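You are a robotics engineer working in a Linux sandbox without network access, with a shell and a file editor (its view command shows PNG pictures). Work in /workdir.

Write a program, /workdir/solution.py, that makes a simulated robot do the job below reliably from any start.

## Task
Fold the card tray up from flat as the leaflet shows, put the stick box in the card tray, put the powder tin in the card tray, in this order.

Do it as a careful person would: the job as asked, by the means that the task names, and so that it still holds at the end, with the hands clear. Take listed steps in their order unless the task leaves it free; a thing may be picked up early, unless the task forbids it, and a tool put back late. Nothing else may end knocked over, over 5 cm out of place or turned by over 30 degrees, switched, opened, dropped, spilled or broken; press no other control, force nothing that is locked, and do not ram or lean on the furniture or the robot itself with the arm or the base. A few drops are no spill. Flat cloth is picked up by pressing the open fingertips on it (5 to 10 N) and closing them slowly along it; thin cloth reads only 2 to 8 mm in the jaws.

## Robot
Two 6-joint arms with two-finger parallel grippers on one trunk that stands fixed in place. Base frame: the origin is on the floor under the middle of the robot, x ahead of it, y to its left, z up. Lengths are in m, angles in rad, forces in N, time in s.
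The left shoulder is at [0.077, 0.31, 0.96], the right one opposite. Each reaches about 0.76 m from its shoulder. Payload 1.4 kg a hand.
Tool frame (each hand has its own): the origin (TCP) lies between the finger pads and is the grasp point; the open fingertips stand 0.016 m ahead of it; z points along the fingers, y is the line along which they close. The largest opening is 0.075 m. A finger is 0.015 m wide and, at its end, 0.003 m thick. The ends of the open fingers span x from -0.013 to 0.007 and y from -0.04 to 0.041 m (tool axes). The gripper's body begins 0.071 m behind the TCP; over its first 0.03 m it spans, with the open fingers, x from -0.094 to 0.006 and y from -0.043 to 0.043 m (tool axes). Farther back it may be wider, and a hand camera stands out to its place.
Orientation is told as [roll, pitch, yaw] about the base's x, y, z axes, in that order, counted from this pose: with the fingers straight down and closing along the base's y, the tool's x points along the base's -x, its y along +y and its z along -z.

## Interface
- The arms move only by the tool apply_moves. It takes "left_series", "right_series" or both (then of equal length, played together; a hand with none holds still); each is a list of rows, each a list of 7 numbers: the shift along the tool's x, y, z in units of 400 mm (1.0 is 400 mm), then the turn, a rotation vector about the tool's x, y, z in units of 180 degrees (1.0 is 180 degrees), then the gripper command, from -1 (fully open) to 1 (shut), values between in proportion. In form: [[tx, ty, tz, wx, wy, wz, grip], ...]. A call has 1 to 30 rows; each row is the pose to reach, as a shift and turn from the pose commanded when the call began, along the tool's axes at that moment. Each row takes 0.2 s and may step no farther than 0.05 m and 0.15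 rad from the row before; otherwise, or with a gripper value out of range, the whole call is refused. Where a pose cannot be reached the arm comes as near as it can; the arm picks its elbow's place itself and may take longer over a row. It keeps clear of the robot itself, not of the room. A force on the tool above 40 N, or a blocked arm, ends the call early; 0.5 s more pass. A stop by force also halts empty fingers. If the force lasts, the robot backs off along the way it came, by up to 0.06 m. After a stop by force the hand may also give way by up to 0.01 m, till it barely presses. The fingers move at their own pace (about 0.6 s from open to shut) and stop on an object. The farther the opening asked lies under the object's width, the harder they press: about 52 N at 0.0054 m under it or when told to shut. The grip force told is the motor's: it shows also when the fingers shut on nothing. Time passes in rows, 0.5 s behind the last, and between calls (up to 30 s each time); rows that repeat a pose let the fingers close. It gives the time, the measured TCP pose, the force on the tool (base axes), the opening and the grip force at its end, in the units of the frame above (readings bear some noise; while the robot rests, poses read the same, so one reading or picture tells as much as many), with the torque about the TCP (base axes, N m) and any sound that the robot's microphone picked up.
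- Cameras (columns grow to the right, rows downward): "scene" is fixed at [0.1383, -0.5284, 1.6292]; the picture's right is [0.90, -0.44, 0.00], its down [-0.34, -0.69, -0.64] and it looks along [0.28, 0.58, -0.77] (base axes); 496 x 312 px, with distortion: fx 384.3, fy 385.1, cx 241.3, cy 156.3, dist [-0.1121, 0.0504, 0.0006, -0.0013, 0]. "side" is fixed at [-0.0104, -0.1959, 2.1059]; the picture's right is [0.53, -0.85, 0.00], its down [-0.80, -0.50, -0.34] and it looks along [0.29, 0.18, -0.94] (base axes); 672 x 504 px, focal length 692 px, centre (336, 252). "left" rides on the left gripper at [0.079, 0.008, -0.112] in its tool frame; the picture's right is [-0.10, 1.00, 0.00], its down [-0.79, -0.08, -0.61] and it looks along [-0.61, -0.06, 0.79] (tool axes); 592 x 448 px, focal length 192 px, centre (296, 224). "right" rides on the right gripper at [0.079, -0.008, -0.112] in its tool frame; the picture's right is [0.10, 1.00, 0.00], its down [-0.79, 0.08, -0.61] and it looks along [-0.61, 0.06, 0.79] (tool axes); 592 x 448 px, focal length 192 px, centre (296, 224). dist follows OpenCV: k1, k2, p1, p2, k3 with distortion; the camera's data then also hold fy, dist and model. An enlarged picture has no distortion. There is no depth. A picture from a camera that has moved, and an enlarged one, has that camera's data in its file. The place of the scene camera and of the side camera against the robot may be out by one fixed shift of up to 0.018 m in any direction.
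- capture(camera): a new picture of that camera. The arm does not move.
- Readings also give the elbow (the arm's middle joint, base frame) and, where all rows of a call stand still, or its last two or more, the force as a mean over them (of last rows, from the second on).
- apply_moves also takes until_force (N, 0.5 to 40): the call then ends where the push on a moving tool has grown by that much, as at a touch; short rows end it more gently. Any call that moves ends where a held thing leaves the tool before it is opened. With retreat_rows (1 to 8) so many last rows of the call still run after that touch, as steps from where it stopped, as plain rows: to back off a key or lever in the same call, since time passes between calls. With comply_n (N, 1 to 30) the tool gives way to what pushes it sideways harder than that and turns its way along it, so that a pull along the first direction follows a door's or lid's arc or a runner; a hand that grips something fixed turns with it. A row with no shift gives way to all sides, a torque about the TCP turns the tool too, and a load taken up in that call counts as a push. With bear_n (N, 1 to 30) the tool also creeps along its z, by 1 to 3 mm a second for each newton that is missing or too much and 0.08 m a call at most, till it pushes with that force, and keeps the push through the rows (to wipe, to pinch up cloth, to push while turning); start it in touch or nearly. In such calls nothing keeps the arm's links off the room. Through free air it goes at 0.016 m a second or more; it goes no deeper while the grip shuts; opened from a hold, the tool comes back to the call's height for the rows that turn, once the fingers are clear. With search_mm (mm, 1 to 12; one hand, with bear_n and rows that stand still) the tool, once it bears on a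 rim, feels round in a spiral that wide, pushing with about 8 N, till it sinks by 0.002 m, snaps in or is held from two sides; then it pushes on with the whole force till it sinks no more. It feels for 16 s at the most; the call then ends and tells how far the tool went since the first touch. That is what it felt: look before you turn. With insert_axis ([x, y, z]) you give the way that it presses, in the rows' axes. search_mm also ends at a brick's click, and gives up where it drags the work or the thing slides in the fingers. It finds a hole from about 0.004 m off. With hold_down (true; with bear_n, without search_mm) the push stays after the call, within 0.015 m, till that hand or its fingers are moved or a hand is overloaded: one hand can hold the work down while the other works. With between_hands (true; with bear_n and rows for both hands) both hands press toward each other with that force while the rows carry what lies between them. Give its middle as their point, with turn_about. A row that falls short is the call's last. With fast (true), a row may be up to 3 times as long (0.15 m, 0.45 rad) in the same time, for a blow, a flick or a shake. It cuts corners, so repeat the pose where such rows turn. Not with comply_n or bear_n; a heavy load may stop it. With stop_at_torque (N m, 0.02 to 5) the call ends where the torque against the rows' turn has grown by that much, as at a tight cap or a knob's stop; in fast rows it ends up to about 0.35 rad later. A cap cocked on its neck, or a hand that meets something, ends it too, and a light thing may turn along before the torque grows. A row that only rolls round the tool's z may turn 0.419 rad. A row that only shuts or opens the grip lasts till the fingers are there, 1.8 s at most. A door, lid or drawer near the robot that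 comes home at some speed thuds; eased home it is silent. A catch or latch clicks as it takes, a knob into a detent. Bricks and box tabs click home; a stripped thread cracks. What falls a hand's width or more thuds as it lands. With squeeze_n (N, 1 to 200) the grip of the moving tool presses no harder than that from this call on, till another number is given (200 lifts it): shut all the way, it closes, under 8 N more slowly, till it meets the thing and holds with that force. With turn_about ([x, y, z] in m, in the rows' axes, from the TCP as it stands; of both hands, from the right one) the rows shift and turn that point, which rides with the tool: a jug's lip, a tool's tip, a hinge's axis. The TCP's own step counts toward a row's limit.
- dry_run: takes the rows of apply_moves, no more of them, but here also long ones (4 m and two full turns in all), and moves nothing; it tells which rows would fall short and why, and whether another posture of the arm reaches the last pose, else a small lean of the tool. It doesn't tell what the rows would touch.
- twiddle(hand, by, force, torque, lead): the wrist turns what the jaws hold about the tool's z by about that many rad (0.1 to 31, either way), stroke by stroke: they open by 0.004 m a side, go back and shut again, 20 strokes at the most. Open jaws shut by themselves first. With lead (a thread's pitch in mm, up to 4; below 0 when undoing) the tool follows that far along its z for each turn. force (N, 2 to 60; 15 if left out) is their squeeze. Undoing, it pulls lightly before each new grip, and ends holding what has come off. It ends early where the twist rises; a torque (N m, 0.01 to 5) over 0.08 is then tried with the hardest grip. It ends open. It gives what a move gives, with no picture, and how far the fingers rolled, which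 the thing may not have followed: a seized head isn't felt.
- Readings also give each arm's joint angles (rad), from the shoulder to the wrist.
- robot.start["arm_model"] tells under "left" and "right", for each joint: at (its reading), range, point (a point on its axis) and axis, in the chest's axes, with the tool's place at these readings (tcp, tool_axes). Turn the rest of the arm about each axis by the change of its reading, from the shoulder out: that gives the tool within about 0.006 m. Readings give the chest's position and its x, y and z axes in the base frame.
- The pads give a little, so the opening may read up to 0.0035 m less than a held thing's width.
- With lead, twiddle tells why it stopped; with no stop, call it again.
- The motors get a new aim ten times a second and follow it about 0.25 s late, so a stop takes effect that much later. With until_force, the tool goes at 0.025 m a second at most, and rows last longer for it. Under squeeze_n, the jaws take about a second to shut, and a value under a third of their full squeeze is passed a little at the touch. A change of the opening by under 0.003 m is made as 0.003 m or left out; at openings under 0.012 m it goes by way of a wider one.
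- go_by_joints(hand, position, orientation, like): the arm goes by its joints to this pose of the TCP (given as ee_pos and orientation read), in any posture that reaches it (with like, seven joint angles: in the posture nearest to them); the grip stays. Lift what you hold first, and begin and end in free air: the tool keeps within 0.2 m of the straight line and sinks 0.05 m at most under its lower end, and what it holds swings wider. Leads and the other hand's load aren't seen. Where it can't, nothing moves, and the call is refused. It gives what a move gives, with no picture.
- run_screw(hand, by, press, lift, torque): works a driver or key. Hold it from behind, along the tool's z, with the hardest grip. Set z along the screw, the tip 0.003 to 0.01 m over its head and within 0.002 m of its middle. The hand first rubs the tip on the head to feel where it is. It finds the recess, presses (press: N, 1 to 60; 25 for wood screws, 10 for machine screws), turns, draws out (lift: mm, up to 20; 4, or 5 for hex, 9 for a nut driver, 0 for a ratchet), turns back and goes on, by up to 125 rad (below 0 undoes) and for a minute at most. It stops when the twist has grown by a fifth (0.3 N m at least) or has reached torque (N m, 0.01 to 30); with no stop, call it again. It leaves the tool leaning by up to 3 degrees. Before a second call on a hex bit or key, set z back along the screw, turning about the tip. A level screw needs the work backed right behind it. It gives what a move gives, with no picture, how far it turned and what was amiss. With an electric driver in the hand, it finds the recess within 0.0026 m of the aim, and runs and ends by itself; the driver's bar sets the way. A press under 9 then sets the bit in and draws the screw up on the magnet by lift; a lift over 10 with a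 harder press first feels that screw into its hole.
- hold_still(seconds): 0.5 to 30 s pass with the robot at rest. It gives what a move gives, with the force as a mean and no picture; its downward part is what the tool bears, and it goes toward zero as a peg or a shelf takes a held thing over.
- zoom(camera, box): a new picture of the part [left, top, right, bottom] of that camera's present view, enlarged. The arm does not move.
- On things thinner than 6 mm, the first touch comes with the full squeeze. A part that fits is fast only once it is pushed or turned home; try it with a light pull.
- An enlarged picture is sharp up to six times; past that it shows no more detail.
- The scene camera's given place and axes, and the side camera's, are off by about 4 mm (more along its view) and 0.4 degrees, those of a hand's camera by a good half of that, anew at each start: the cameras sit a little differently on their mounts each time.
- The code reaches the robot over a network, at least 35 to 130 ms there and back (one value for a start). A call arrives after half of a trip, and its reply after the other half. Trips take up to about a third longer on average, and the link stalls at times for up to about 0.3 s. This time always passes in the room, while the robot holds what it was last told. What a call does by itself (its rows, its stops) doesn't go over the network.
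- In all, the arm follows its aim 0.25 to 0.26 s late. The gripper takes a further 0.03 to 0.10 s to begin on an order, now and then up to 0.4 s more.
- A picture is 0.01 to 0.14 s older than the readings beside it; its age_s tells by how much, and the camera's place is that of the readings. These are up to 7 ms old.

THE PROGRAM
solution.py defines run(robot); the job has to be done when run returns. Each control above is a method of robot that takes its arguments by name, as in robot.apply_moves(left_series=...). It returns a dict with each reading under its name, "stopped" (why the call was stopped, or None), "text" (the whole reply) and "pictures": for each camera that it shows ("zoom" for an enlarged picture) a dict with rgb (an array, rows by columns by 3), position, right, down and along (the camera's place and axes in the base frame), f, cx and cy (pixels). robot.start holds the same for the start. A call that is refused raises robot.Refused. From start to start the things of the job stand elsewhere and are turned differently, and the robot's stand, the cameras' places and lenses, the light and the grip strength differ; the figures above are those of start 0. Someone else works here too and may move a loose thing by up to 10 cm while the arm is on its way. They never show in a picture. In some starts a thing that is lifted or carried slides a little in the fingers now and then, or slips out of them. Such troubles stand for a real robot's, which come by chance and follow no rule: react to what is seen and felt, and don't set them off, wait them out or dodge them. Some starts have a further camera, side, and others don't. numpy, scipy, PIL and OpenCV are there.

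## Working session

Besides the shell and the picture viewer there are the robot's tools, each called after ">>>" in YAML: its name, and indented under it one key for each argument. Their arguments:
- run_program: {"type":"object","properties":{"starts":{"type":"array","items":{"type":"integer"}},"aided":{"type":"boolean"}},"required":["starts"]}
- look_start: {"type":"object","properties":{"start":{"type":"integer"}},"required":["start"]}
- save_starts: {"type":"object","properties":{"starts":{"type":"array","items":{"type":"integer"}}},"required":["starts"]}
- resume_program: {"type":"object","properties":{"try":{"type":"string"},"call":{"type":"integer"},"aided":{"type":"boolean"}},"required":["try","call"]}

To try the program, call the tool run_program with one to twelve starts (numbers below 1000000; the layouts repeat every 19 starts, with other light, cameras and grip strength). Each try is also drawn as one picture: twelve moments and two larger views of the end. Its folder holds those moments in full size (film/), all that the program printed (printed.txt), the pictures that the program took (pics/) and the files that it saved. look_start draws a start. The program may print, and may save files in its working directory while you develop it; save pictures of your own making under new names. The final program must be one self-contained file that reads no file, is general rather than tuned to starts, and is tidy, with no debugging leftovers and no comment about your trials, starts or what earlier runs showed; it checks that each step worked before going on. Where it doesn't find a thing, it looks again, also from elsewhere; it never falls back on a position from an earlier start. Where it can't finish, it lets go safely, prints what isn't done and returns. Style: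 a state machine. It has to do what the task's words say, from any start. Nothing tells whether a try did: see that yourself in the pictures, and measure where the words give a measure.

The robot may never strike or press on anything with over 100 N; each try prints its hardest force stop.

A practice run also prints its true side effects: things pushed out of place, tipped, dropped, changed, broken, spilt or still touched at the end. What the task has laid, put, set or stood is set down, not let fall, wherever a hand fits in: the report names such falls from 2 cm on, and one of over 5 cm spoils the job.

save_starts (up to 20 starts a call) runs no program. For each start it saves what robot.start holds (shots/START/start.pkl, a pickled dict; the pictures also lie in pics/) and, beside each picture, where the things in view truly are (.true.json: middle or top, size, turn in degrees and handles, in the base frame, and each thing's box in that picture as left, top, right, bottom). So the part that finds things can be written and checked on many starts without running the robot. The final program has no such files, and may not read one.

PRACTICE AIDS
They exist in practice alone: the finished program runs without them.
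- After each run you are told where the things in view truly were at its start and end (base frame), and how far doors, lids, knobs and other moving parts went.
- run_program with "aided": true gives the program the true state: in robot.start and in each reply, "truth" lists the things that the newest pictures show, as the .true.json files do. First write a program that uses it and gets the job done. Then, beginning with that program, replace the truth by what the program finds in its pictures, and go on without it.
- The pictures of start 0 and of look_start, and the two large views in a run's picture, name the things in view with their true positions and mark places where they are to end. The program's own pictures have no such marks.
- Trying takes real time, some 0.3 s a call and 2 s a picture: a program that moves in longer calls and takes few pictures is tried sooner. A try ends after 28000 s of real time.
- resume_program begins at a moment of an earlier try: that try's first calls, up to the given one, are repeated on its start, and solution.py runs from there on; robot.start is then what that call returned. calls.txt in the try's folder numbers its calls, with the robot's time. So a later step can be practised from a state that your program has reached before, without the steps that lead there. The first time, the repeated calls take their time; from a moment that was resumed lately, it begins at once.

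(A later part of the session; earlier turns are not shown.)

>>> run_program:
  starts: [1,12,0,5,8,14]
  aided: true

```text
start 1: the program ran to its end; ended at 347 s after 156 calls; force stops 0; side effects: card tray back is still touched; picture: runs/068_start1/film.png
truly, at the start (base frame, m): card tray middle [0.328, 0.004, 0.75], turned -53.0 degrees; stick box middle [0.454, 0.35, 0.76], turned -176.0 degrees; card tray inside top [0.331, 0.007, 0.752], turned -53.0 degrees; powder tin middle [0.493, -0.265, 0.771], turned -172.0 degrees; card tray right front ear middle [0.332, -0.16, 0.75], turned to 0.0 degrees (shut 90.0, open 0.0); card tray front wall middle [0.251, -0.053, 0.75], turned to 0.0 degrees (shut 90.0, open 0.0); card tray right outer wall middle [0.41, -0.106, 0.75], turned to 0.0 degrees (shut 90.0, open 0.0); card tray right wall top middle [0.429, -0.132, 0.75], turned to 0.0 degrees (shut 90.0, open 0.0); card tray right inner wall middle [0.448, -0.158, 0.75], turned to 0.0 degrees (shut 90.0, open 0.0); card tray right back ear middle [0.484, -0.048, 0.75], turned to 0.0 degrees (shut 90.0, open 0.0); card tray back wall middle [0.405, 0.061, 0.75], turned to 0.0 degrees (shut 90.0, open 0.0); card tray left front ear middle [0.172, 0.056, 0.75], turned to 0.0 degrees (shut 90.0, open 0.0); card tray left outer wall middle [0.246, 0.115, 0.75], turned to 0.0 degrees (shut 90.0, open 0.0); card tray left wall top middle [0.227, 0.141, 0.75], turned to 0.0 degrees (shut 90.0, open 0.0); leaflet middle [0.624, -0.028, 0.881], turned -88.0 degrees; card tray left back ear middle [0.323, 0.169, 0.75], turned to 0.0 degrees (shut 90.0, open 0.0)
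truly, at the end (base frame, m): card tray middle [0.328, 0.003, 0.75], turned -53.0 degrees; stick box middle [0.454, 0.35, 0.76], turned -176.0 degrees; card tray inside top [0.331, 0.005, 0.752], turned -53.0 degrees; powder tin middle [0.493, -0.265, 0.771], turned -172.0 degrees; card tray back wall middle [0.404, 0.061, 0.75], turned to -0.0 degrees (shut 90.0, open 0.0); card tray left back ear middle [0.322, 0.167, 0.75], turned to 0.1 degrees (shut 90.0, open 0.0); card tray right back ear middle [0.484, -0.048, 0.75], turned to 0.0 degrees (shut 90.0, open 0.0); card tray left outer wall middle [0.245, 0.113, 0.75], turned to 0.0 degrees (shut 90.0, open 0.0); card tray right outer wall middle [0.41, -0.107, 0.75], turned to 0.0 degrees (shut 90.0, open 0.0); card tray front wall middle [0.251, -0.054, 0.75], turned to 0.0 degrees (shut 90.0, open 0.0); card tray right wall top middle [0.43, -0.133, 0.75], turned to -0.0 degrees (shut 90.0, open 0.0); card tray right front ear middle [0.333, -0.161, 0.75], turned to 0.0 degrees (shut 90.0, open 0.0); card tray left wall top middle [0.225, 0.139, 0.75], turned to -0.0 degrees (shut 90.0, open 0.0); card tray right inner wall middle [0.449, -0.158, 0.75], turned to -0.0 degrees (shut 90.0, open 0.0); card tray left inner wall middle [0.206, 0.164, 0.75], turned to -0.0 degrees (shut 90.0, open 0.0); card tray left front ear middle [0.171, 0.054, 0.75], turned to 0.3 degrees (shut 90.0, open 0.0)
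truly, parts that move: card tray right front ear turns from 90 (shut) to 0 (open) degrees: 0 at the start, 0 to 0 on the way, 0 at the end; card tray front wall turns from 90 (shut) to 0 (open) degrees: 0 at the start, 0 to 4.8 on the way, 0 at the end; card tray right outer wall turns from 90 (shut) to 0 (open) degrees: 0 at the start, 0 to 2 on the way, 0 at the end; card tray right wall top turns from 90 (shut) to 0 (open) degrees: 0 at the start, 0 to 0 on the way, -0 at the end; card tray right inner wall turns from 90 (shut) to 0 (open) degrees: 0 at the start, 0 to 0 on the way, -0 at the end; card tray right back ear turns from 90 (shut) to 0 (open) degrees: 0 at the start, 0 to 0 on the way, 0 at the end; card tray back wall turns from 90 (shut) to 0 (open) degrees: 0 at the start, 0 to 13.5 on the way, -0 at the end; card tray left front ear turns from 90 (shut) to 0 (open) degrees: 0 at the start, -10.5 to 0.3 on the way, 0.3 at the end
crease_walls: the edge slipped off the finger
crease_walls: the edge slipped off the finger

start 12: the program ran to its end; ended at 345 s after 157 calls; force stops 0; side effects: card tray back is still touched; picture: runs/068_start12/film.png
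truly, at the start (base frame, m): card tray middle [0.294, 0.113, 0.747], turned -55.0 degrees; stick box middle [0.324, 0.418, 0.756], turned -138.0 degrees; card tray inside top [0.297, 0.115, 0.748], turned -55.0 degrees; powder tin middle [0.503, -0.17, 0.767], turned -44.0 degrees; card tray left back ear middle [0.294, 0.277, 0.747], turned to 0.0 degrees (shut 90.0, open 0.0); card tray left outer wall middle [0.215, 0.226, 0.747], turned to 0.0 degrees (shut 90.0, open 0.0); card tray left wall top middle [0.197, 0.252, 0.747], turned to 0.0 degrees (shut 90.0, open 0.0); card tray left inner wall middle [0.179, 0.278, 0.747], turned to 0.0 degrees (shut 90.0, open 0.0); card tray back wall middle [0.372, 0.168, 0.747], turned to 0.0 degrees (shut 90.0, open 0.0); card tray left front ear middle [0.14, 0.169, 0.747], turned to 0.0 degrees (shut 90.0, open 0.0); card tray front wall middle [0.216, 0.058, 0.747], turned to 0.0 degrees (shut 90.0, open 0.0); card tray right back ear middle [0.448, 0.056, 0.747], turned to 0.0 degrees (shut 90.0, open 0.0); card tray right outer wall middle [0.373, 0.0, 0.747], turned to 0.0 degrees (shut 90.0, open 0.0); card tray right wall top middle [0.391, -0.026, 0.747], turned to 0.0 degrees (shut 90.0, open 0.0); card tray right front ear middle [0.294, -0.052, 0.747], turned to 0.0 degrees (shut 90.0, open 0.0); card tray right inner wall middle [0.41, -0.052, 0.747], turned to 0.0 degrees (shut 90.0, open 0.0)
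truly, at the end (base frame, m): card tray middle [0.297, 0.11, 0.747], turned -54.0 degrees; stick box middle [0.324, 0.418, 0.756], turned -138.0 degrees; card tray inside top [0.3, 0.112, 0.749], turned -54.0 degrees; powder tin middle [0.503, -0.17, 0.767], turned -44.0 degrees; card tray back wall middle [0.374, 0.166, 0.747], turned to 0.1 degrees (shut 90.0, open 0.0); card tray left back ear middle [0.294, 0.274, 0.747], turned to 0.1 degrees (shut 90.0, open 0.0); card tray right back ear middle [0.452, 0.057, 0.747], turned to 0.1 degrees (shut 90.0, open 0.0); card tray right outer wall middle [0.378, -0.001, 0.747], turned to 0.6 degrees (shut 90.0, open 0.0); card tray left outer wall middle [0.216, 0.221, 0.747], turned to 0.6 degrees (shut 90.0, open 0.0); card tray right front ear middle [0.301, -0.054, 0.755], turned to 0.0 degrees (shut 90.0, open 0.0); card tray right wall top middle [0.397, -0.027, 0.748], turned to -0.0 degrees (shut 90.0, open 0.0); card tray front wall middle [0.22, 0.055, 0.756], turned to 17.3 degrees (shut 90.0, open 0.0); card tray right inner wall middle [0.415, -0.053, 0.748], turned to -0.0 degrees (shut 90.0, open 0.0); card tray left wall top middle [0.197, 0.247, 0.748], turned to -0.6 degrees (shut 90.0, open 0.0); card tray left inner wall middle [0.178, 0.273, 0.747], turned to -0.7 degrees (shut 90.0, open 0.0); card tray left front ear middle [0.142, 0.164, 0.755], turned to -0.0 degrees (shut 90.0, open 0.0)
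truly, parts that move: card tray left back ear turns from 90 (shut) to 0 (open) degrees: 0 at the start, 0 to 0.1 on the way, 0.1 at the end; card tray left outer wall turns from 90 (shut) to 0 (open) degrees: 0 at the start, 0 to 3.1 on the way, 0.6 at the end; card tray left wall top turns from 90 (shut) to 0 (open) degrees: 0 at the start, -3.9 to 0 on the way, -0.6 at the end; card tray left inner wall turns from 90 (shut) to 0 (open) degrees: 0 at the start, -3.3 to 0 on the way, -0.7 at the end; card tray back wall turns from 90 (shut) to 0 (open) degrees: 0 at the start, -0.4 to 7.8 on the way, 0.1 at the end; card tray left front ear turns from 90 (shut) to 0 (open) degrees: 0 at the start, 0 to 0.1 on the way, -0 at the end; card tray front wall turns from 90 (shut) to 0 (open) degrees: 0 at the start, 0 to 40.6 on the way, 17.3 at the end; card tray right back ear turns from 90 (shut) to 0 (open) degrees: 0 at the start, 0 to 0.1 on the way, 0.1 at the end
crease_walls: the edge slipped off the finger
crease_walls: the edge slipped off the finger

start 0: the program ran to its end; ended at 979 s after 396 calls; force stops 0; side effects: none; picture: runs/068_start0/film.png
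truly, at the start (base frame, m): card tray middle [0.354, -0.007, 0.737], turned -119.0 degrees; stick box middle [0.44, 0.239, 0.746], turned -17.0 degrees; card tray inside top [0.358, -0.009, 0.738], turned -119.0 degrees; powder tin middle [0.508, -0.298, 0.757], turned -16.0 degrees; card tray right inner wall middle [0.257, -0.184, 0.737], turned to 0.0 degrees (shut 90.0, open 0.0); card tray left front ear middle [0.336, 0.156, 0.737], turned to 0.0 degrees (shut 90.0, open 0.0); card tray right wall top middle [0.273, -0.156, 0.737], turned to 0.0 degrees (shut 90.0, open 0.0); card tray right back ear middle [0.372, -0.17, 0.737], turned to 0.0 degrees (shut 90.0, open 0.0); card tray left inner wall middle [0.451, 0.17, 0.737], turned to 0.0 degrees (shut 90.0, open 0.0); card tray left wall top middle [0.436, 0.142, 0.737], turned to 0.0 degrees (shut 90.0, open 0.0); card tray right outer wall middle [0.288, -0.128, 0.737], turned to 0.0 degrees (shut 90.0, open 0.0); card tray left outer wall middle [0.42, 0.114, 0.737], turned to 0.0 degrees (shut 90.0, open 0.0)
truly, at the end (base frame, m): card tray middle [0.351, -0.055, 0.737], turned -87.0 degrees; stick box middle [0.348, -0.026, 0.749], turned -87.0 degrees; card tray inside top [0.355, -0.055, 0.738], turned -87.0 degrees; powder tin middle [0.351, -0.113, 0.76], turned 77.0 degrees; card tray right wall top middle [0.356, -0.16, 0.795], turned to 88.4 degrees (shut 90.0, open 0.0); card tray right front ear middle [0.32, -0.162, 0.764], turned to 89.6 degrees (shut 90.0, open 0.0); card tray right outer wall middle [0.356, -0.163, 0.766], turned to 89.5 degrees (shut 90.0, open 0.0); card tray right inner wall middle [0.356, -0.156, 0.767], turned to 90.9 degrees (shut 90.0, open 0.0); card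 tray right back ear middle [0.393, -0.158, 0.765], turned to 89.6 degrees (shut 90.0, open 0.0); card tray front wall middle [0.285, -0.058, 0.766], turned to 90.5 degrees (shut 90.0, open 0.0); card tray left wall top middle [0.346, 0.05, 0.795], turned to 87.9 degrees (shut 90.0, open 0.0); card tray left outer wall middle [0.346, 0.054, 0.766], turned to 89.5 degrees (shut 90.0, open 0.0); card tray left front ear middle [0.31, 0.048, 0.764], turned to 89.6 degrees (shut 90.0, open 0.0); card tray left inner wall middle [0.346, 0.046, 0.767], turned to 91.4 degrees (shut 90.0, open 0.0); card tray left back ear middle [0.383, 0.052, 0.765], turned to 89.6 degrees (shut 90.0, open 0.0); card tray back wall middle [0.418, -0.052, 0.766], turned to 89.4 degrees (shut 90.0, open 0.0)
truly, parts that move: card tray right inner wall turns from 90 (shut) to 0 (open) degrees: 0 at the start, 0 to 111.5 on the way, 90.9 at the end; card tray left front ear turns from 90 (shut) to 0 (open) degrees: 0 at the start, -27.9 to 151.4 on the way, 89.6 at the end; card tray right wall top turns from 90 (shut) to 0 (open) degrees: 0 at the start, 0 to 99.2 on the way, 88.4 at the end; card tray right back ear turns from 90 (shut) to 0 (open) degrees: 0 at the start, -21.3 to 148.9 on the way, 89.6 at the end; card tray left inner wall turns from 90 (shut) to 0 (open) degrees: 0 at the start, 0 to 107.9 on the way, 91.4 at the end; card tray left wall top turns from 90 (shut) to 0 (open) degrees: 0 at the start, 0 to 99.6 on the way, 87.9 at the end; card tray right outer wall turns from 90 (shut) to 0 (open) degrees: 0 at the start, 0 to 90.5 on the way, 89.5 at the end; card tray left outer wall turns from 90 (shut) to 0 (open) degrees: 0 at the start, 0 to 90.5 on the way, 89.5 at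 the end
Done.

start 5: the program ran to its end; ended at 1004 s after 396 calls; force stops 0; side effects: none; picture: runs/068_start5/film.png
truly, at the start (base frame, m): card tray middle [0.373, -0.013, 0.735], turned -64.0 degrees; stick box middle [0.359, 0.296, 0.744], turned 16.0 degrees; card tray inside top [0.376, -0.011, 0.736], turned -64.0 degrees; powder tin middle [0.518, -0.302, 0.755], turned -42.0 degrees; card tray left back ear middle [0.398, 0.15, 0.735], turned to 0.0 degrees (shut 90.0, open 0.0); card tray left wall top middle [0.298, 0.14, 0.735], turned to 0.0 degrees (shut 90.0, open 0.0); card tray left inner wall middle [0.284, 0.169, 0.735], turned to 0.0 degrees (shut 90.0, open 0.0); card tray left outer wall middle [0.312, 0.111, 0.735], turned to 0.0 degrees (shut 90.0, open 0.0); card tray left front ear middle [0.229, 0.067, 0.735], turned to 0.0 degrees (shut 90.0, open 0.0); card tray back wall middle [0.459, 0.029, 0.735], turned to 0.0 degrees (shut 90.0, open 0.0); card tray front wall middle [0.287, -0.055, 0.735], turned to 0.0 degrees (shut 90.0, open 0.0); leaflet middle [0.664, 0.018, 0.866], turned -78.0 degrees; card tray right back ear middle [0.516, -0.092, 0.735], turned to 0.0 degrees (shut 90.0, open 0.0); card tray right outer wall middle [0.433, -0.136, 0.735], turned to 0.0 degrees (shut 90.0, open 0.0); card tray right front ear middle [0.347, -0.175, 0.735], turned to 0.0 degrees (shut 90.0, open 0.0); card tray right wall top middle [0.447, -0.165, 0.735], turned to 0.0 degrees (shut 90.0, open 0.0)
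truly, at the end (base frame, m): card tray middle [0.394, -0.035, 0.735], turned -85.0 degrees; stick box middle [0.389, -0.006, 0.747], turned -85.0 degrees; card tray inside top [0.398, -0.034, 0.736], turned -85.0 degrees; powder tin middle [0.395, -0.09, 0.758], turned 51.0 degrees; card tray right wall top middle [0.403, -0.139, 0.793], turned to 88.9 degrees (shut 90.0, open 0.0); card tray right front ear middle [0.366, -0.142, 0.763], turned to 89.6 degrees (shut 90.0, open 0.0); card tray right outer wall middle [0.403, -0.143, 0.764], turned to 89.5 degrees (shut 90.0, open 0.0); card tray right inner wall middle [0.402, -0.136, 0.764], turned to 90.4 degrees (shut 90.0, open 0.0); card tray right back ear middle [0.44, -0.136, 0.763], turned to 89.6 degrees (shut 90.0, open 0.0); card tray left wall top middle [0.386, 0.07, 0.793], turned to 88.1 degrees (shut 90.0, open 0.0); card tray left front ear middle [0.349, 0.067, 0.763], turned to 89.6 degrees (shut 90.0, open 0.0); card tray left outer wall middle [0.385, 0.074, 0.764], turned to 89.5 degrees (shut 90.0, open 0.0); card tray left inner wall middle [0.386, 0.066, 0.764], turned to 91.1 degrees (shut 90.0, open 0.0); card tray left back ear middle [0.422, 0.073, 0.763], turned to 89.6 degrees (shut 90.0, open 0.0); card tray front wall middle [0.328, -0.04, 0.764], turned to 89.4 degrees (shut 90.0, open 0.0); card tray back wall middle [0.461, -0.029, 0.764], turned to 89.5 degrees (shut 90.0, open 0.0)
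truly, parts that move: card tray left back ear turns from 90 (shut) to 0 (open) degrees: 0 at the start, -25.3 to 150.8 on the way, 89.6 at the end; card tray left wall top turns from 90 (shut) to 0 (open) degrees: 0 at the start, 0 to 99.8 on the way, 88.1 at the end; card tray left inner wall turns from 90 (shut) to 0 (open) degrees: 0 at the start, 0 to 106.3 on the way, 91.1 at the end; card tray left outer wall turns from 90 (shut) to 0 (open) degrees: 0 at the start, 0 to 90.5 on the way, 89.5 at the end; card tray left front ear turns from 90 (shut) to 0 (open) degrees: 0 at the start, -27.9 to 151.7 on the way, 89.6 at the end; card tray back wall turns from 90 (shut) to 0 (open) degrees: 0 at the start, 0 to 145.4 on the way, 89.5 at the end; card tray front wall turns from 90 (shut) to 0 (open) degrees: 0 at the start, 0 to 146.9 on the way, 89.4 at the end; card tray right back ear turns from 90 (shut) to 0 (open) degrees: 0 at the start, -25.3 to 152.2 on the way, 89.6 at the end
Done.

start 8: the program ran to its end; ended at 1040 s after 430 calls; force stops 0; side effects: none; picture: runs/068_start8/film.png
truly, at the start (base frame, m): card tray middle [0.491, -0.033, 0.741], turned 119.0 degrees; stick box middle [0.406, 0.322, 0.75], turned 176.0 degrees; card tray inside top [0.488, -0.035, 0.742], turned 119.0 degrees; powder tin middle [0.455, -0.26, 0.761], turned -155.0 degrees; card tray back wall middle [0.407, -0.079, 0.741], turned to 0.0 degrees (shut 90.0, open 0.0); card tray right back ear middle [0.344, 0.039, 0.741], turned to 0.0 degrees (shut 90.0, open 0.0); card tray left back ear middle [0.474, -0.196, 0.741], turned to 0.0 degrees (shut 90.0, open 0.0); card tray right inner wall middle [0.394, 0.144, 0.741], turned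 to 0.0 degrees (shut 90.0, open 0.0); card tray right wall top middle [0.409, 0.116, 0.741], turned to 0.0 degrees (shut 90.0, open 0.0); card tray right outer wall middle [0.425, 0.087, 0.741], turned to 0.0 degrees (shut 90.0, open 0.0); card tray left outer wall middle [0.558, -0.153, 0.741], turned to 0.0 degrees (shut 90.0, open 0.0); card tray left wall top middle [0.573, -0.182, 0.741], turned to 0.0 degrees (shut 90.0, open 0.0); card tray front wall middle [0.575, 0.013, 0.741], turned to 0.0 degrees (shut 90.0, open 0.0); card tray right front ear middle [0.509, 0.13, 0.741], turned to 0.0 degrees (shut 90.0, open 0.0); card tray left inner wall middle [0.589, -0.21, 0.741], turned to 0.0 degrees (shut 90.0, open 0.0); card tray left front ear middle [0.639, -0.105, 0.741], turned to 0.0 degrees (shut 90.0, open 0.0)
truly, at the end (base frame, m): card tray middle [0.397, -0.014, 0.741], turned 90.0 degrees; stick box middle [0.394, 0.011, 0.753], turned 89.0 degrees; card tray inside top [0.393, -0.014, 0.742], turned 90.0 degrees; powder tin middle [0.392, -0.076, 0.764], turned -65.0 degrees; card tray left wall top middle [0.396, -0.119, 0.799], turned to 88.7 degrees (shut 90.0, open 0.0); card tray left back ear middle [0.359, -0.119, 0.769], turned to 89.6 degrees (shut 90.0, open 0.0); card tray left outer wall middle [0.396, -0.123, 0.77], turned to 89.5 degrees (shut 90.0, open 0.0); card tray left inner wall middle [0.396, -0.116, 0.77], turned to 90.6 degrees (shut 90.0, open 0.0); card tray right wall top middle [0.397, 0.091, 0.799], turned to 89.0 degrees (shut 90.0, open 0.0); card tray right back ear middle [0.36, 0.091, 0.769], turned to 89.6 degrees (shut 90.0, open 0.0); card tray left front ear middle [0.433, -0.119, 0.769], turned to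 89.6 degrees (shut 90.0, open 0.0); card tray right outer wall middle [0.397, 0.094, 0.77], turned to 89.5 degrees (shut 90.0, open 0.0); card tray right inner wall middle [0.397, 0.087, 0.77], turned to 90.3 degrees (shut 90.0, open 0.0); card tray right front ear middle [0.434, 0.091, 0.769], turned to 89.6 degrees (shut 90.0, open 0.0); card tray back wall middle [0.33, -0.014, 0.77], turned to 89.4 degrees (shut 90.0, open 0.0); card tray front wall middle [0.463, -0.015, 0.77], turned to 89.5 degrees (shut 90.0, open 0.0)
truly, parts that move: card tray back wall turns from 90 (shut) to 0 (open) degrees: 0 at the start, 0 to 146.7 on the way, 89.4 at the end; card tray right back ear turns from 90 (shut) to 0 (open) degrees: 0 at the start, -27.9 to 145.1 on the way, 89.6 at the end; card tray left back ear turns from 90 (shut) to 0 (open) degrees: 0 at the start, -27.9 to 147.5 on the way, 89.6 at the end; card tray right inner wall turns from 90 (shut) to 0 (open) degrees: 0 at the start, 0 to 106.4 on the way, 90.3 at the end; card tray right wall top turns from 90 (shut) to 0 (open) degrees: 0 at the start, -0.1 to 99.8 on the way, 89 at the end; card tray right outer wall turns from 90 (shut) to 0 (open) degrees: 0 at the start, 0 to 90.5 on the way, 89.5 at the end; card tray left outer wall turns from 90 (shut) to 0 (open) degrees: 0 at the start, 0 to 90.5 on the way, 89.5 at the end; card tray left wall top turns from 90 (shut) to 0 (open) degrees: 0 at the start, 0 to 99.3 on the way, 88.7 at the end
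Done.

start 14: the program ran to its end; ended at 1043 s after 424 calls; force stops 0; side effects: none; picture: runs/068_start14/film.png
truly, at the start (base frame, m): card tray middle [0.484, 0.021, 0.735], turned -111.0 degrees; stick box middle [0.627, 0.289, 0.744], turned 117.0 degrees; card tray inside top [0.487, 0.02, 0.736], turned -111.0 degrees; powder tin middle [0.521, -0.287, 0.755], turned 59.0 degrees; card tray right inner wall middle [0.411, -0.167, 0.735], turned to 0.0 degrees (shut 90.0, open 0.0); card tray left front ear middle [0.444, 0.181, 0.735], turned to 0.0 degrees (shut 90.0, open 0.0); card tray right wall top middle [0.422, -0.137, 0.735], turned to 0.0 degrees (shut 90.0, open 0.0); card tray left inner wall middle [0.556, 0.209, 0.735], turned to 0.0 degrees (shut 90.0, open 0.0)
truly, at the end (base frame, m): card tray middle [0.392, -0.024, 0.735], turned -94.0 degrees; stick box middle [0.387, -0.01, 0.747], turned 85.0 degrees; card tray inside top [0.396, -0.025, 0.736], turned -94.0 degrees; powder tin middle [0.386, -0.089, 0.766], turned 153.0 degrees; card tray right wall top middle [0.384, -0.129, 0.793], turned to 88.2 degrees (shut 90.0, open 0.0); card tray right front ear middle [0.347, -0.126, 0.763], turned to 89.6 degrees (shut 90.0, open 0.0); card tray right outer wall middle [0.383, -0.132, 0.764], turned to 89.5 degrees (shut 90.0, open 0.0); card tray right inner wall middle [0.384, -0.125, 0.764], turned to 91.1 degrees (shut 90.0, open 0.0); card tray right back ear middle [0.421, -0.132, 0.763], turned to 89.6 degrees (shut 90.0, open 0.0); card tray left wall top middle [0.4, 0.081, 0.793], turned to 89.0 degrees (shut 90.0, open 0.0); card tray left front ear middle [0.363, 0.083, 0.763],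 turned to 89.6 degrees (shut 90.0, open 0.0); card tray left outer wall middle [0.4, 0.084, 0.764], turned to 89.5 degrees (shut 90.0, open 0.0); card tray left inner wall middle [0.4, 0.077, 0.764], turned to 90.3 degrees (shut 90.0, open 0.0); card tray left back ear middle [0.437, 0.078, 0.763], turned to 89.6 degrees (shut 90.0, open 0.0); card tray front wall middle [0.325, -0.019, 0.764], turned to 89.4 degrees (shut 90.0, open 0.0); card tray back wall middle [0.458, -0.029, 0.764], turned to 89.7 degrees (shut 90.0, open 0.0)
truly, parts that move: card tray right inner wall turns from 90 (shut) to 0 (open) degrees: 0 at the start, 0 to 112.7 on the way, 91.1 at the end; card tray left front ear turns from 90 (shut) to 0 (open) degrees: 0 at the start, -14.4 to 147.7 on the way, 89.6 at the end; card tray right wall top turns from 90 (shut) to 0 (open) degrees: 0 at the start, 0 to 98.2 on the way, 88.2 at the end; card tray left inner wall turns from 90 (shut) to 0 (open) degrees: 0 at the start, 0 to 107.6 on the way, 90.3 at the end; card tray front wall turns from 90 (shut) to 0 (open) degrees: 0 at the start, 0 to 141.7 on the way, 89.4 at the end; card tray right front ear turns from 90 (shut) to 0 (open) degrees: 0 at the start, -14.4 to 155.7 on the way, 89.6 at the end; card tray left outer wall turns from 90 (shut) to 0 (open) degrees: 0 at the start, 0 to 90.5 on the way, 89.5 at the end; card tray left wall top turns from 90 (shut) to 0 (open) degrees: 0 at the start, 0 to 99.7 on the way, 89 at the end
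Done.
```

```bash
cd /workdir; cp -r src dev/src_ctx8a; for s in 1 12; do echo == $s; cat runs/068_start$s/out.txt | cut -c1-150; done
```

```text
== 1
0 survey | W 0 0 @[328 4] 37 
 23 r [50 -125 2] [0 4 3] F [-1 -13 7] w75 W 0 0 @[328 4] 37
 24 r [50 -125 4] [0 5 2] F [-1 -7 -1] w75 W 0 0 @[328 4] 37
 25 r [50 -125 2] [0 3 3] F [-3 -1 13] w75 W 0 0 @[328 4] 37
 26 r [50 -125 2] [0 4 3] F [0 -8 9] w75 W 0 0 @[328 4] 37
 27 r [50 -125 7] [-1 4 0] F [0 -6 -3] w75 W 0 1 @[328 4] 37
 28 r [50 -124 25] [0 4 -2] F [1 -7 -3] w75 W 1 5 L e 0 0 o 1 0 0 o 1 0 0 @[328 4] 37 tilt 5
 30 r [50 -117 60] [1 2 -5] F [0 -7 -4] w75 W 5 14 L e -10 0 o 2 0 0 o 2 0 0 @[329 5] 37 tilt 14
 32 r [50 -103 95] [-4 62 7] F [1 0 -3] w75 W 0 0 @[328 4] 37
 33 r [50 -119 51] [-4 66 8] F [2 1 2] w75 W 0 0 @[328 4] 37
 34 r [50 -123 31] [-3 4 -3] F [0 2 1] w75 W 0 0 @[328 4] 37
 35 r [50 -135 21] [-1 -4 -4] F [1 4 0] w75 W 0 0 @[328 4] 37
 36 r [50 -135 10] [-1 -4 -2] F [0 -1 1] w75 W 0 0 @[328 4] 37
 37 r [50 -125 10] [-4 56 10] F [1 -4 0] w75 W 0 0 @[328 4] 37
 38 r [50 -122 38] [-4 62 12] F [-1 1 -5] w75 W 0 0 @[328 4] 37
 39 r [50 -114 70] [-4 58 9] F [0 -1 -3] w75 W 0 0 @[328 4] 37
 40 r [50 -99 100] [0 37 5] F [-1 3 -3] w75 W 0 0 @[328 4] 37
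 41 r [50 -77 129] [-1 27 2] F [-1 -5 -1] w75 W 0 0 @[328 4] 37
 42 r [50 -49 145] [0 13 -1] F [0 -7 -3] w75 W 0 0 @[327 4] 37
 43 r [50 -44 129] [1 13 0] F [0 3 2] w75 W 0 0 @[327 4] 37
 44 r [50 -42 129] [-2 13 2] F [1 4 1] w30 W 0 0 @[327 4] 37
 46 r [50 -16 129] [-1 7 1] F [0 -4 -1] w0 W 0 0 @[327 4] 37
8 crease_walls room 20 r [50 -135]180[12 -5] pin [0 91]60[-12 7] TROUBLE 46 the edge slipped off the finger | W 0 0 @[327 4] 37
46 recover | W 0 0 @[327 4] 37 
 78 r [50 -125 2] [-1 6 3] F [-1 -9 5] w75 W 0 0 @[328 4] 37
 79 r [50 -125 4] [-1 6 1] F [0 -9 0] w75 W 0 0 @[328 4] 37
 80 r [50 -125 2] [1 4 3] F [0 -1 14] w75 W 0 0 @[328 4] 37
 81 r [50 -125 2] [0 5 3] F [-1 -15 6] w75 W 0 0 @[328 4] 37
 82 r [50 -125 7] [-1 5 0] F [0 -6 -4] w75 W 0 0 @[328 4] 37
 83 r [50 -124 25] [-7 71 15] F [0 1 -3] w75 W 0 0 @[328 4] 37
 85 r [50 -117 60] [-5 70 12] F [0 0 -2] w75 W 0 0 @[328 4] 37
 87 r [50 -103 95] [-3 62 8] F [0 0 -3] w75 W 0 0 @[328 4] 37
 88 r [50 -119 51] [-4 67 10] F [1 0 1] w75 W 0 0 @[328 4] 37
 89 r [50 -123 31] [-2 3 0] F [0 -1 0] w75 W 0 0 @[328 4] 37
 90 r [50 -135 21] [-1 -3 -1] F [0 5 -1] w75 W 0 0 @[328 4] 37
 91 r [50 -135 10] [-2 -3 0] F [1 1 2] w75 W 0 0 @[328 4] 37
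 92 r [50 -125 10] [-5 57 11] F [0 -5 1] w75 W 0 0 @[328 4] 37
 93 r [50 -122 38] [-5 63 10] F [0 -1 -3] w75 W 0 0 @[328 4] 37
 94 r [50 -114 70] [-4 57 9] F [-1 -5 -2] w75 W 0 0 @[328 4] 37
 95 r [50 -99 100] [-2 38 4] F [0 0 -2] w75 W 0 0 @[328 4] 37
 96 r [50 -77 129] [0 26 1] F [0 -7 -1] w75 W 0 0 @[328 4] 37
 97 r [50 -49 145] [1 12 0] F [-1 -9 -2] w75 W 0 0 @[328 4] 37
 98 r [50 -44 129] [1 13 1] F [0 -1 2] w75 W 0 0 @[328 4] 37
 99 r [50 -42 129] [0 14 2] F [-1 7 0] w30 W 0 0 @[328 4] 37
 101 r [50 -16 129] [0 8 2] F [0 -4 0] w0 W 0 0 @[328 4] 37
65 crease_walls room 20 r [50 -135]180[12 -5] pin [0 91]60[-12 7] TROUBLE 101 the edge slipped off the finger | W 0 0 @[328 4] 37
101 recover | W 0 0 @[328 3] 37 
 133 r [50 -125 2] [-2 5 3] F [-1 -11 6] w75 W 0 0 @[328 3] 37
 134 r [50 -125 4] [-2 5 1] F [0 -10 -1] w75 W 0 0 @[328 3] 37
 135 r [50 -125 2] [-1 3 3] F [-1 -1 13] w75 W 0 0 @[328 3] 37
 136 r [50 -125 2] [-2 4 3] F [-1 -13 7] w75 W 0 0 @[328 3] 37
 137 r [50 -125 7] [-3 4 0] F [1 -5 -3] w75 W 0 1 @[328 3] 37
 138 r [50 -124 25] [-7 71 15] F [1 0 -3] w75 W 0 0 @[328 3] 37
 140 r [50 -117 60] [-5 67 11] F [0 0 -3] w75 W 0 0 @[328 3] 37
 142 r [50 -103 95] [-2 61 7] F [-1 -1 -2] w75 W 0 0 @[328 3] 37
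 143 r [50 -119 51] [-3 66 10] F [0 0 1] w75 W 0 0 @[328 3] 37
 144 r [50 -123 31] [-3 4 -1] F [1 2 0] w75 W 0 0 @[328 3] 37
 145 r [50 -135 21] [-1 -4 -3] F [1 4 -1] w75 W 0 0 @[328 3] 37
 146 r [50 -135 10] [-1 -2 -2] F [0 1 4] w75 W 0 0 @[328 3] 37
 147 r [50 -125 10] [-6 56 11] F [0 -3 1] w75 W 0 0 @[328 3] 37
 148 r [50 -122 38] [-4 63 12] F [0 0 -3] w75 W 0 0 @[328 3] 37
 149 r [50 -114 70] [-3 57 8] F [0 0 -3] w75 W 0 0 @[328 3] 37
 150 r [50 -99 101] [-1 38 4] F [-1 -2 -2] w75 W 0 0 @[328 3] 37
 151 r [50 -77 129] [0 27 2] F [1 -4 0] w75 W 0 0 @[328 3] 37
 152 r [50 -49 145] [0 13 -1] F [-1 -7 -2] w75 W 0 0 @[328 3] 37
 153 r [50 -44 129] [1 13 0] F [0 0 3] w75 W 0 0 @[328 3] 37
 154 r [50 -42 129] [0 14 1] F [1 7 0] w30 W 0 0 @[328 3] 37
 156 r [50 -16 129] [0 9 1] F [1 -4 0] w0 W 0 0 @[328 3] 37
120 crease_walls room 20 r [50 -135]180[12 -5] pin [0 91]60[-12 7] TROUBLE 156 the edge slipped off the finger | W 0 0 @[328 3] 37
END 156 sim 347 real 382 cpu 44
== 12
0 survey | W 0 0 @[294 113] 35 
 25 l [-50 125 3] [-1 -5 2] F [0 9 0] w75 W 0 0 @[294 113] 35
 26 l [-50 125 5] [-1 -6 1] F [-2 8 -2] w75 W 0 0 @[294 113] 35
 27 l [-50 125 3] [-4 -4 0] F [-1 0 20] w75 W 0 0 @[294 113] 35
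 28 l [-50 125 3] [-1 -5 1] F [-1 8 9] w75 W 0 0 @[294 113] 35
 29 l [-50 125 9] [0 -4 2] F [-1 10 -2] w75 W 2 0 @[294 113] 35 tilt 2
 30 l [-50 124 26] [0 -4 1] F [0 6 -3] w75 W 6 2 L e 0 0 o 1 0 0 o 1 0 0 @[294 113] 35 tilt 6
 32 l [-50 117 61] [-1 -4 0] F [-1 8 -2] w75 W 15 5 L e 0 0 o 2 0 0 o 2 0 0 @[292 112] 35 tilt 15
 34 l [-50 103 96] [-1 -4 1] F [-2 7 -1] w75 W 26 5 L e 0 0 o 2 0 0 o 3 0 0 @[288 109] 35 tilt 27
 35 l [-50 119 52] [-1 -4 -2] F [1 7 3] w75 W 13 2 L e 0 0 o 2 0 0 o 3 0 0 @[292 112] 35 tilt 13
 36 l [-50 123 33] [-2 1 -3] F [-2 -3 2] w75 W 8 1 L e 0 0 o 2 0 0 o 2 0 0 @[293 113] 35 tilt 8
 37 l [-50 135 22] [-1 -1 -2] F [-2 -6 2] w75 W 8 1 L e 0 0 o 2 0 0 o 2 0 0 @[293 113] 35 tilt 8
 38 l [-50 135 11] [0 0 0] F [1 0 3] w75 W 4 1 L e 0 0 o 1 0 0 o 1 0 0 @[294 113] 35 tilt 3
 39 l [-50 125 11] [-3 -5 2] F [-2 9 1] w75 W 5 2 L e 0 0 o 1 0 0 o 1 0 0 @[294 113] 35 tilt 5
 40 l [-50 122 39] [-2 -6 0] F [-1 7 -2] w75 W 13 2 L e 0 0 o 2 0 0 o 2 0 0 @[292 112] 35 tilt 13
 41 l [-50 114 72] [-3 -7 -1] F [0 7 -2] w75 W 22 3 L e 0 0 o 3 0 0 o 3 0 0 @[290 110] 35 tilt 22
 42 l [-50 99 102] [-2 -6 -2] F [0 3 -3] w75 W 31 4 L e 0 0 o 3 0 0 o 3 0 0 @[286 108] 35 tilt 31
 43 l [-50 77 130] [-1 -5 -1] F [1 4 -3] w75 W 41 8 L e 0 0 o 1 -4 -3 o 2 0 0 @[280 104] 35 tilt 41
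 44 l [-50 49 146] [0 -1 2] F [3 2 1] w75 W 8 0 L e 0 0 o 2 -1 -1 o 2 0 0 @[294 114] 35 tilt 9
 45 l [-50 44 130] [-5 -6 -4] F [0 1 2] w75 W 8 0 L e 0 0 o 2 -1 -1 o 2 0 0 @[294 114] 35 tilt 9
 46 l [-50 42 130] [-3 -10 -5] F [-3 -6 -2] w30 W 8 0 L e 0 0 o 2 -1 -1 o 2 0 0 @[294 114] 35 tilt 9
 48 l [-50 16 130] [-2 -6 0] F [2 2 2] w0 W 8 0 L e 0 0 o 2 -1 -1 o 2 0 0 @[294 114] 35 tilt 9
8 crease_walls room 20 l [-50 135]0[-23 5] pin [0 -91]143[37 0] TROUBLE 48 the edge slipped off the finger | W 8 0 L e 0 0 o 2 -1 -1 o 2 0 0 @[294 114
48 recover | W 13 0 L e 0 0 o 1 -1 -1 o 1 0 0 @[297 111] 36 
 79 r [75 -125 4] [4 6 3] F [1 -11 5] w75 W 13 0 L e 0 0 o 1 -1 -1 o 1 0 0 @[297 111] 36
 80 r [75 -125 6] [4 7 2] F [1 -9 1] w75 W 14 0 L e 0 0 o 1 -1 -1 o 1 0 0 @[297 111] 36
 81 r [75 -125 4] [4 4 2] F [0 -3 14] w75 W 13 0 L e 0 0 o 1 -1 -1 o 1 0 0 @[297 111] 36
 82 r [75 -125 4] [4 5 3] F [1 -8 5] w75 W 13 0 L e 0 0 o 1 -1 -1 o 1 0 0 @[297 111] 36
 83 r [75 -125 10] [2 6 2] F [2 -6 0] w75 W 16 0 L e 0 0 o 1 -1 -1 o 1 0 0 @[297 111] 36
 84 r [75 -124 27] [3 11 0] F [2 -6 -3] w75 W 28 2 L e 0 0 o 1 -1 -1 o 1 0 0 @[297 111] 36
 86 r [75 -117 63] [5 7 -11] F [0 -4 -6] w75 W 31 6 L e 0 0 o 1 -1 -1 o 1 0 0 @[298 111] 36 tilt 6
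 88 r [75 -103 97] [-1 57 9] F [0 -1 -2] w75 W 17 0 L e 0 0 o 1 -1 -1 o 1 0 0 @[297 110] 36
 89 r [75 -119 54] [-2 60 9] F [0 2 2] w75 W 17 0 L e 0 0 o 1 -1 -1 o 1 0 0 @[297 110] 36
 90 r [75 -123 34] [1 4 -2] F [1 2 1] w75 W 17 0 L e 0 0 o 1 -1 -1 o 1 0 0 @[297 110] 36
 91 r [75 -135 23] [2 -2 -3] F [1 5 -1] w75 W 17 0 L e 0 0 o 1 -1 -1 o 1 0 0 @[297 110] 36
 92 r [75 -135 12] [1 -2 -2] F [0 1 1] w75 W 17 0 L e 0 0 o 1 -1 -1 o 1 0 0 @[297 110] 36
 93 r [75 -125 12] [1 6 0] F [-1 -12 2] w75 W 16 0 L e 0 0 o 1 -1 -1 o 1 0 0 @[297 110] 36
 94 r [75 -122 41] [2 11 0] F [0 -6 -2] w75 W 29 5 L e 0 0 o 1 -1 -1 o 1 0 0 @[297 111] 36 tilt 5
 95 r [75 -114 73] [-3 47 12] F [-1 3 -1] w75 W 17 0 L e 0 0 o 1 -1 -1 @[297 110] 36
 96 r [75 -99 103] [1 35 4] F [-2 0 -2] w75 W 17 0 L e 0 0 o 1 -1 -1 @[297 110] 36
 97 r [75 -77 131] [1 27 2] F [1 -5 -1] w75 W 17 0 L e 0 0 o 1 -1 -1 @[297 110] 36
 98 r [75 -49 147] [0 13 0] F [0 -7 -1] w75 W 17 0 L e 0 0 o 1 -1 -1 @[297 110] 36
 99 r [75 -44 131] [1 13 0] F [0 0 1] w75 W 17 0 L e 0 0 o 1 -1 -1 @[297 110] 36
 100 r [75 -42 131] [-1 13 2] F [-1 7 0] w30 W 17 0 L e 0 0 o 1 -1 -1 @[297 110] 36
 102 r [75 -16 131] [0 8 1] F [1 -4 0] w0 W 17 0 L e 0 0 o 1 -1 -1 @[297 110] 36
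66 crease_walls room 9 r [75 -135]180[23 -5] pin [0 91]60[0 0] TROUBLE 102 the edge slipped off the finger | W 17 0 L e 0 0 o 1 -1 -1 @[297 110] 36
102 recover | W 17 0 L e 0 0 o 1 -1 -1 @[297 110] 36 
 134 r [75 -125 4] [3 7 3] F [2 -13 4] w75 W 16 0 L e 0 0 o 1 -1 -1 @[297 110] 36
 135 r [75 -125 6] [3 8 2] F [1 -11 1] w75 W 17 0 L e 0 0 o 1 -1 -1 @[297 110] 36
 136 r [75 -125 4] [2 5 2] F [-2 -1 16] w75 W 16 0 L e 0 0 o 1 -1 -1 @[297 110] 36
 137 r [75 -125 4] [2 6 3] F [0 -5 5] w75 W 16 0 L e 0 0 o 1 -1 -1 @[297 110] 36
 138 r [75 -125 10] [2 8 2] F [1 -7 -2] w75 W 20 0 L e 0 0 o 1 -1 -1 @[297 110] 36
 139 r [75 -124 27] [2 12 0] F [2 -6 -2] w75 W 29 2 L e 0 0 o 1 -1 -1 @[297 110] 36 tilt 2
 141 r [75 -117 62] [4 7 -11] F [-1 -4 -6] w75 W 30 6 L e 0 0 o 1 -1 -1 o 1 0 0 @[297 111] 36 tilt 6
 143 r [75 -103 97] [-1 57 8] F [-1 -1 -3] w75 W 17 0 L e 0 0 o 1 -1 -1 o 1 0 0 @[297 110] 36
 144 r [75 -119 53] [-3 61 10] F [1 1 1] w75 W 17 0 L e 0 0 o 1 -1 -1 o 1 0 0 @[297 110] 36
 145 r [75 -123 34] [1 3 -3] F [0 -3 1] w75 W 17 0 L e 0 0 o 1 -1 -1 o 1 0 0 @[297 110] 36
 146 r [75 -135 23] [1 -3 -3] F [-2 5 -3] w75 W 17 0 L e 0 0 o 1 -1 -1 o 1 0 0 @[297 110] 36
 147 r [75 -135 12] [1 -2 -2] F [1 1 2] w75 W 17 0 L e 0 0 o 1 -1 -1 o 1 0 0 @[297 110] 36
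 148 r [75 -125 12] [1 6 0] F [0 -10 1] w75 W 16 0 L e 0 0 o 1 -1 -1 o 1 0 0 @[297 110] 36
 149 r [75 -122 40] [1 11 0] F [-1 -6 -3] w75 W 28 5 L e 0 0 o 1 -1 -1 o 1 0 0 @[297 110] 36 tilt 5
 150 r [75 -114 73] [-2 49 13] F [0 -3 -2] w75 W 17 0 L e 0 0 o 1 -1 -1 o 1 0 0 @[297 110] 36
 151 r [75 -99 103] [-1 35 5] F [-1 0 -2] w75 W 17 0 L e 0 0 o 1 -1 -1 o 1 0 0 @[297 110] 36
 152 r [75 -77 131] [0 27 3] F [0 -6 -1] w75 W 17 0 L e 0 0 o 1 -1 -1 o 1 0 0 @[297 110] 36
 153 r [75 -49 147] [0 13 0] F [0 -8 -1] w75 W 17 0 L e 0 0 o 1 -1 -1 o 1 0 0 @[297 110] 36
 154 r [75 -44 131] [0 13 0] F [0 -1 2] w75 W 17 0 L e 0 0 o 1 -1 -1 o 1 0 0 @[297 110] 36
 155 r [75 -42 131] [-1 13 2] F [-1 6 1] w30 W 17 0 L e 0 0 o 1 -1 -1 o 1 0 0 @[297 110] 36
 157 r [75 -16 131] [0 8 1] F [-2 -3 -1] w0 W 17 0 L e 0 0 o 1 -1 -1 o 1 0 0 @[297 110] 36
121 crease_walls room 9 r [75 -135]180[23 -5] pin [0 91]60[0 0] TROUBLE 157 the edge slipped off the finger | W 17 0 L e 0 0 o 1 -1 -1 o 1 0 0 @[297 1
END 157 sim 345 real 373 cpu 46
```

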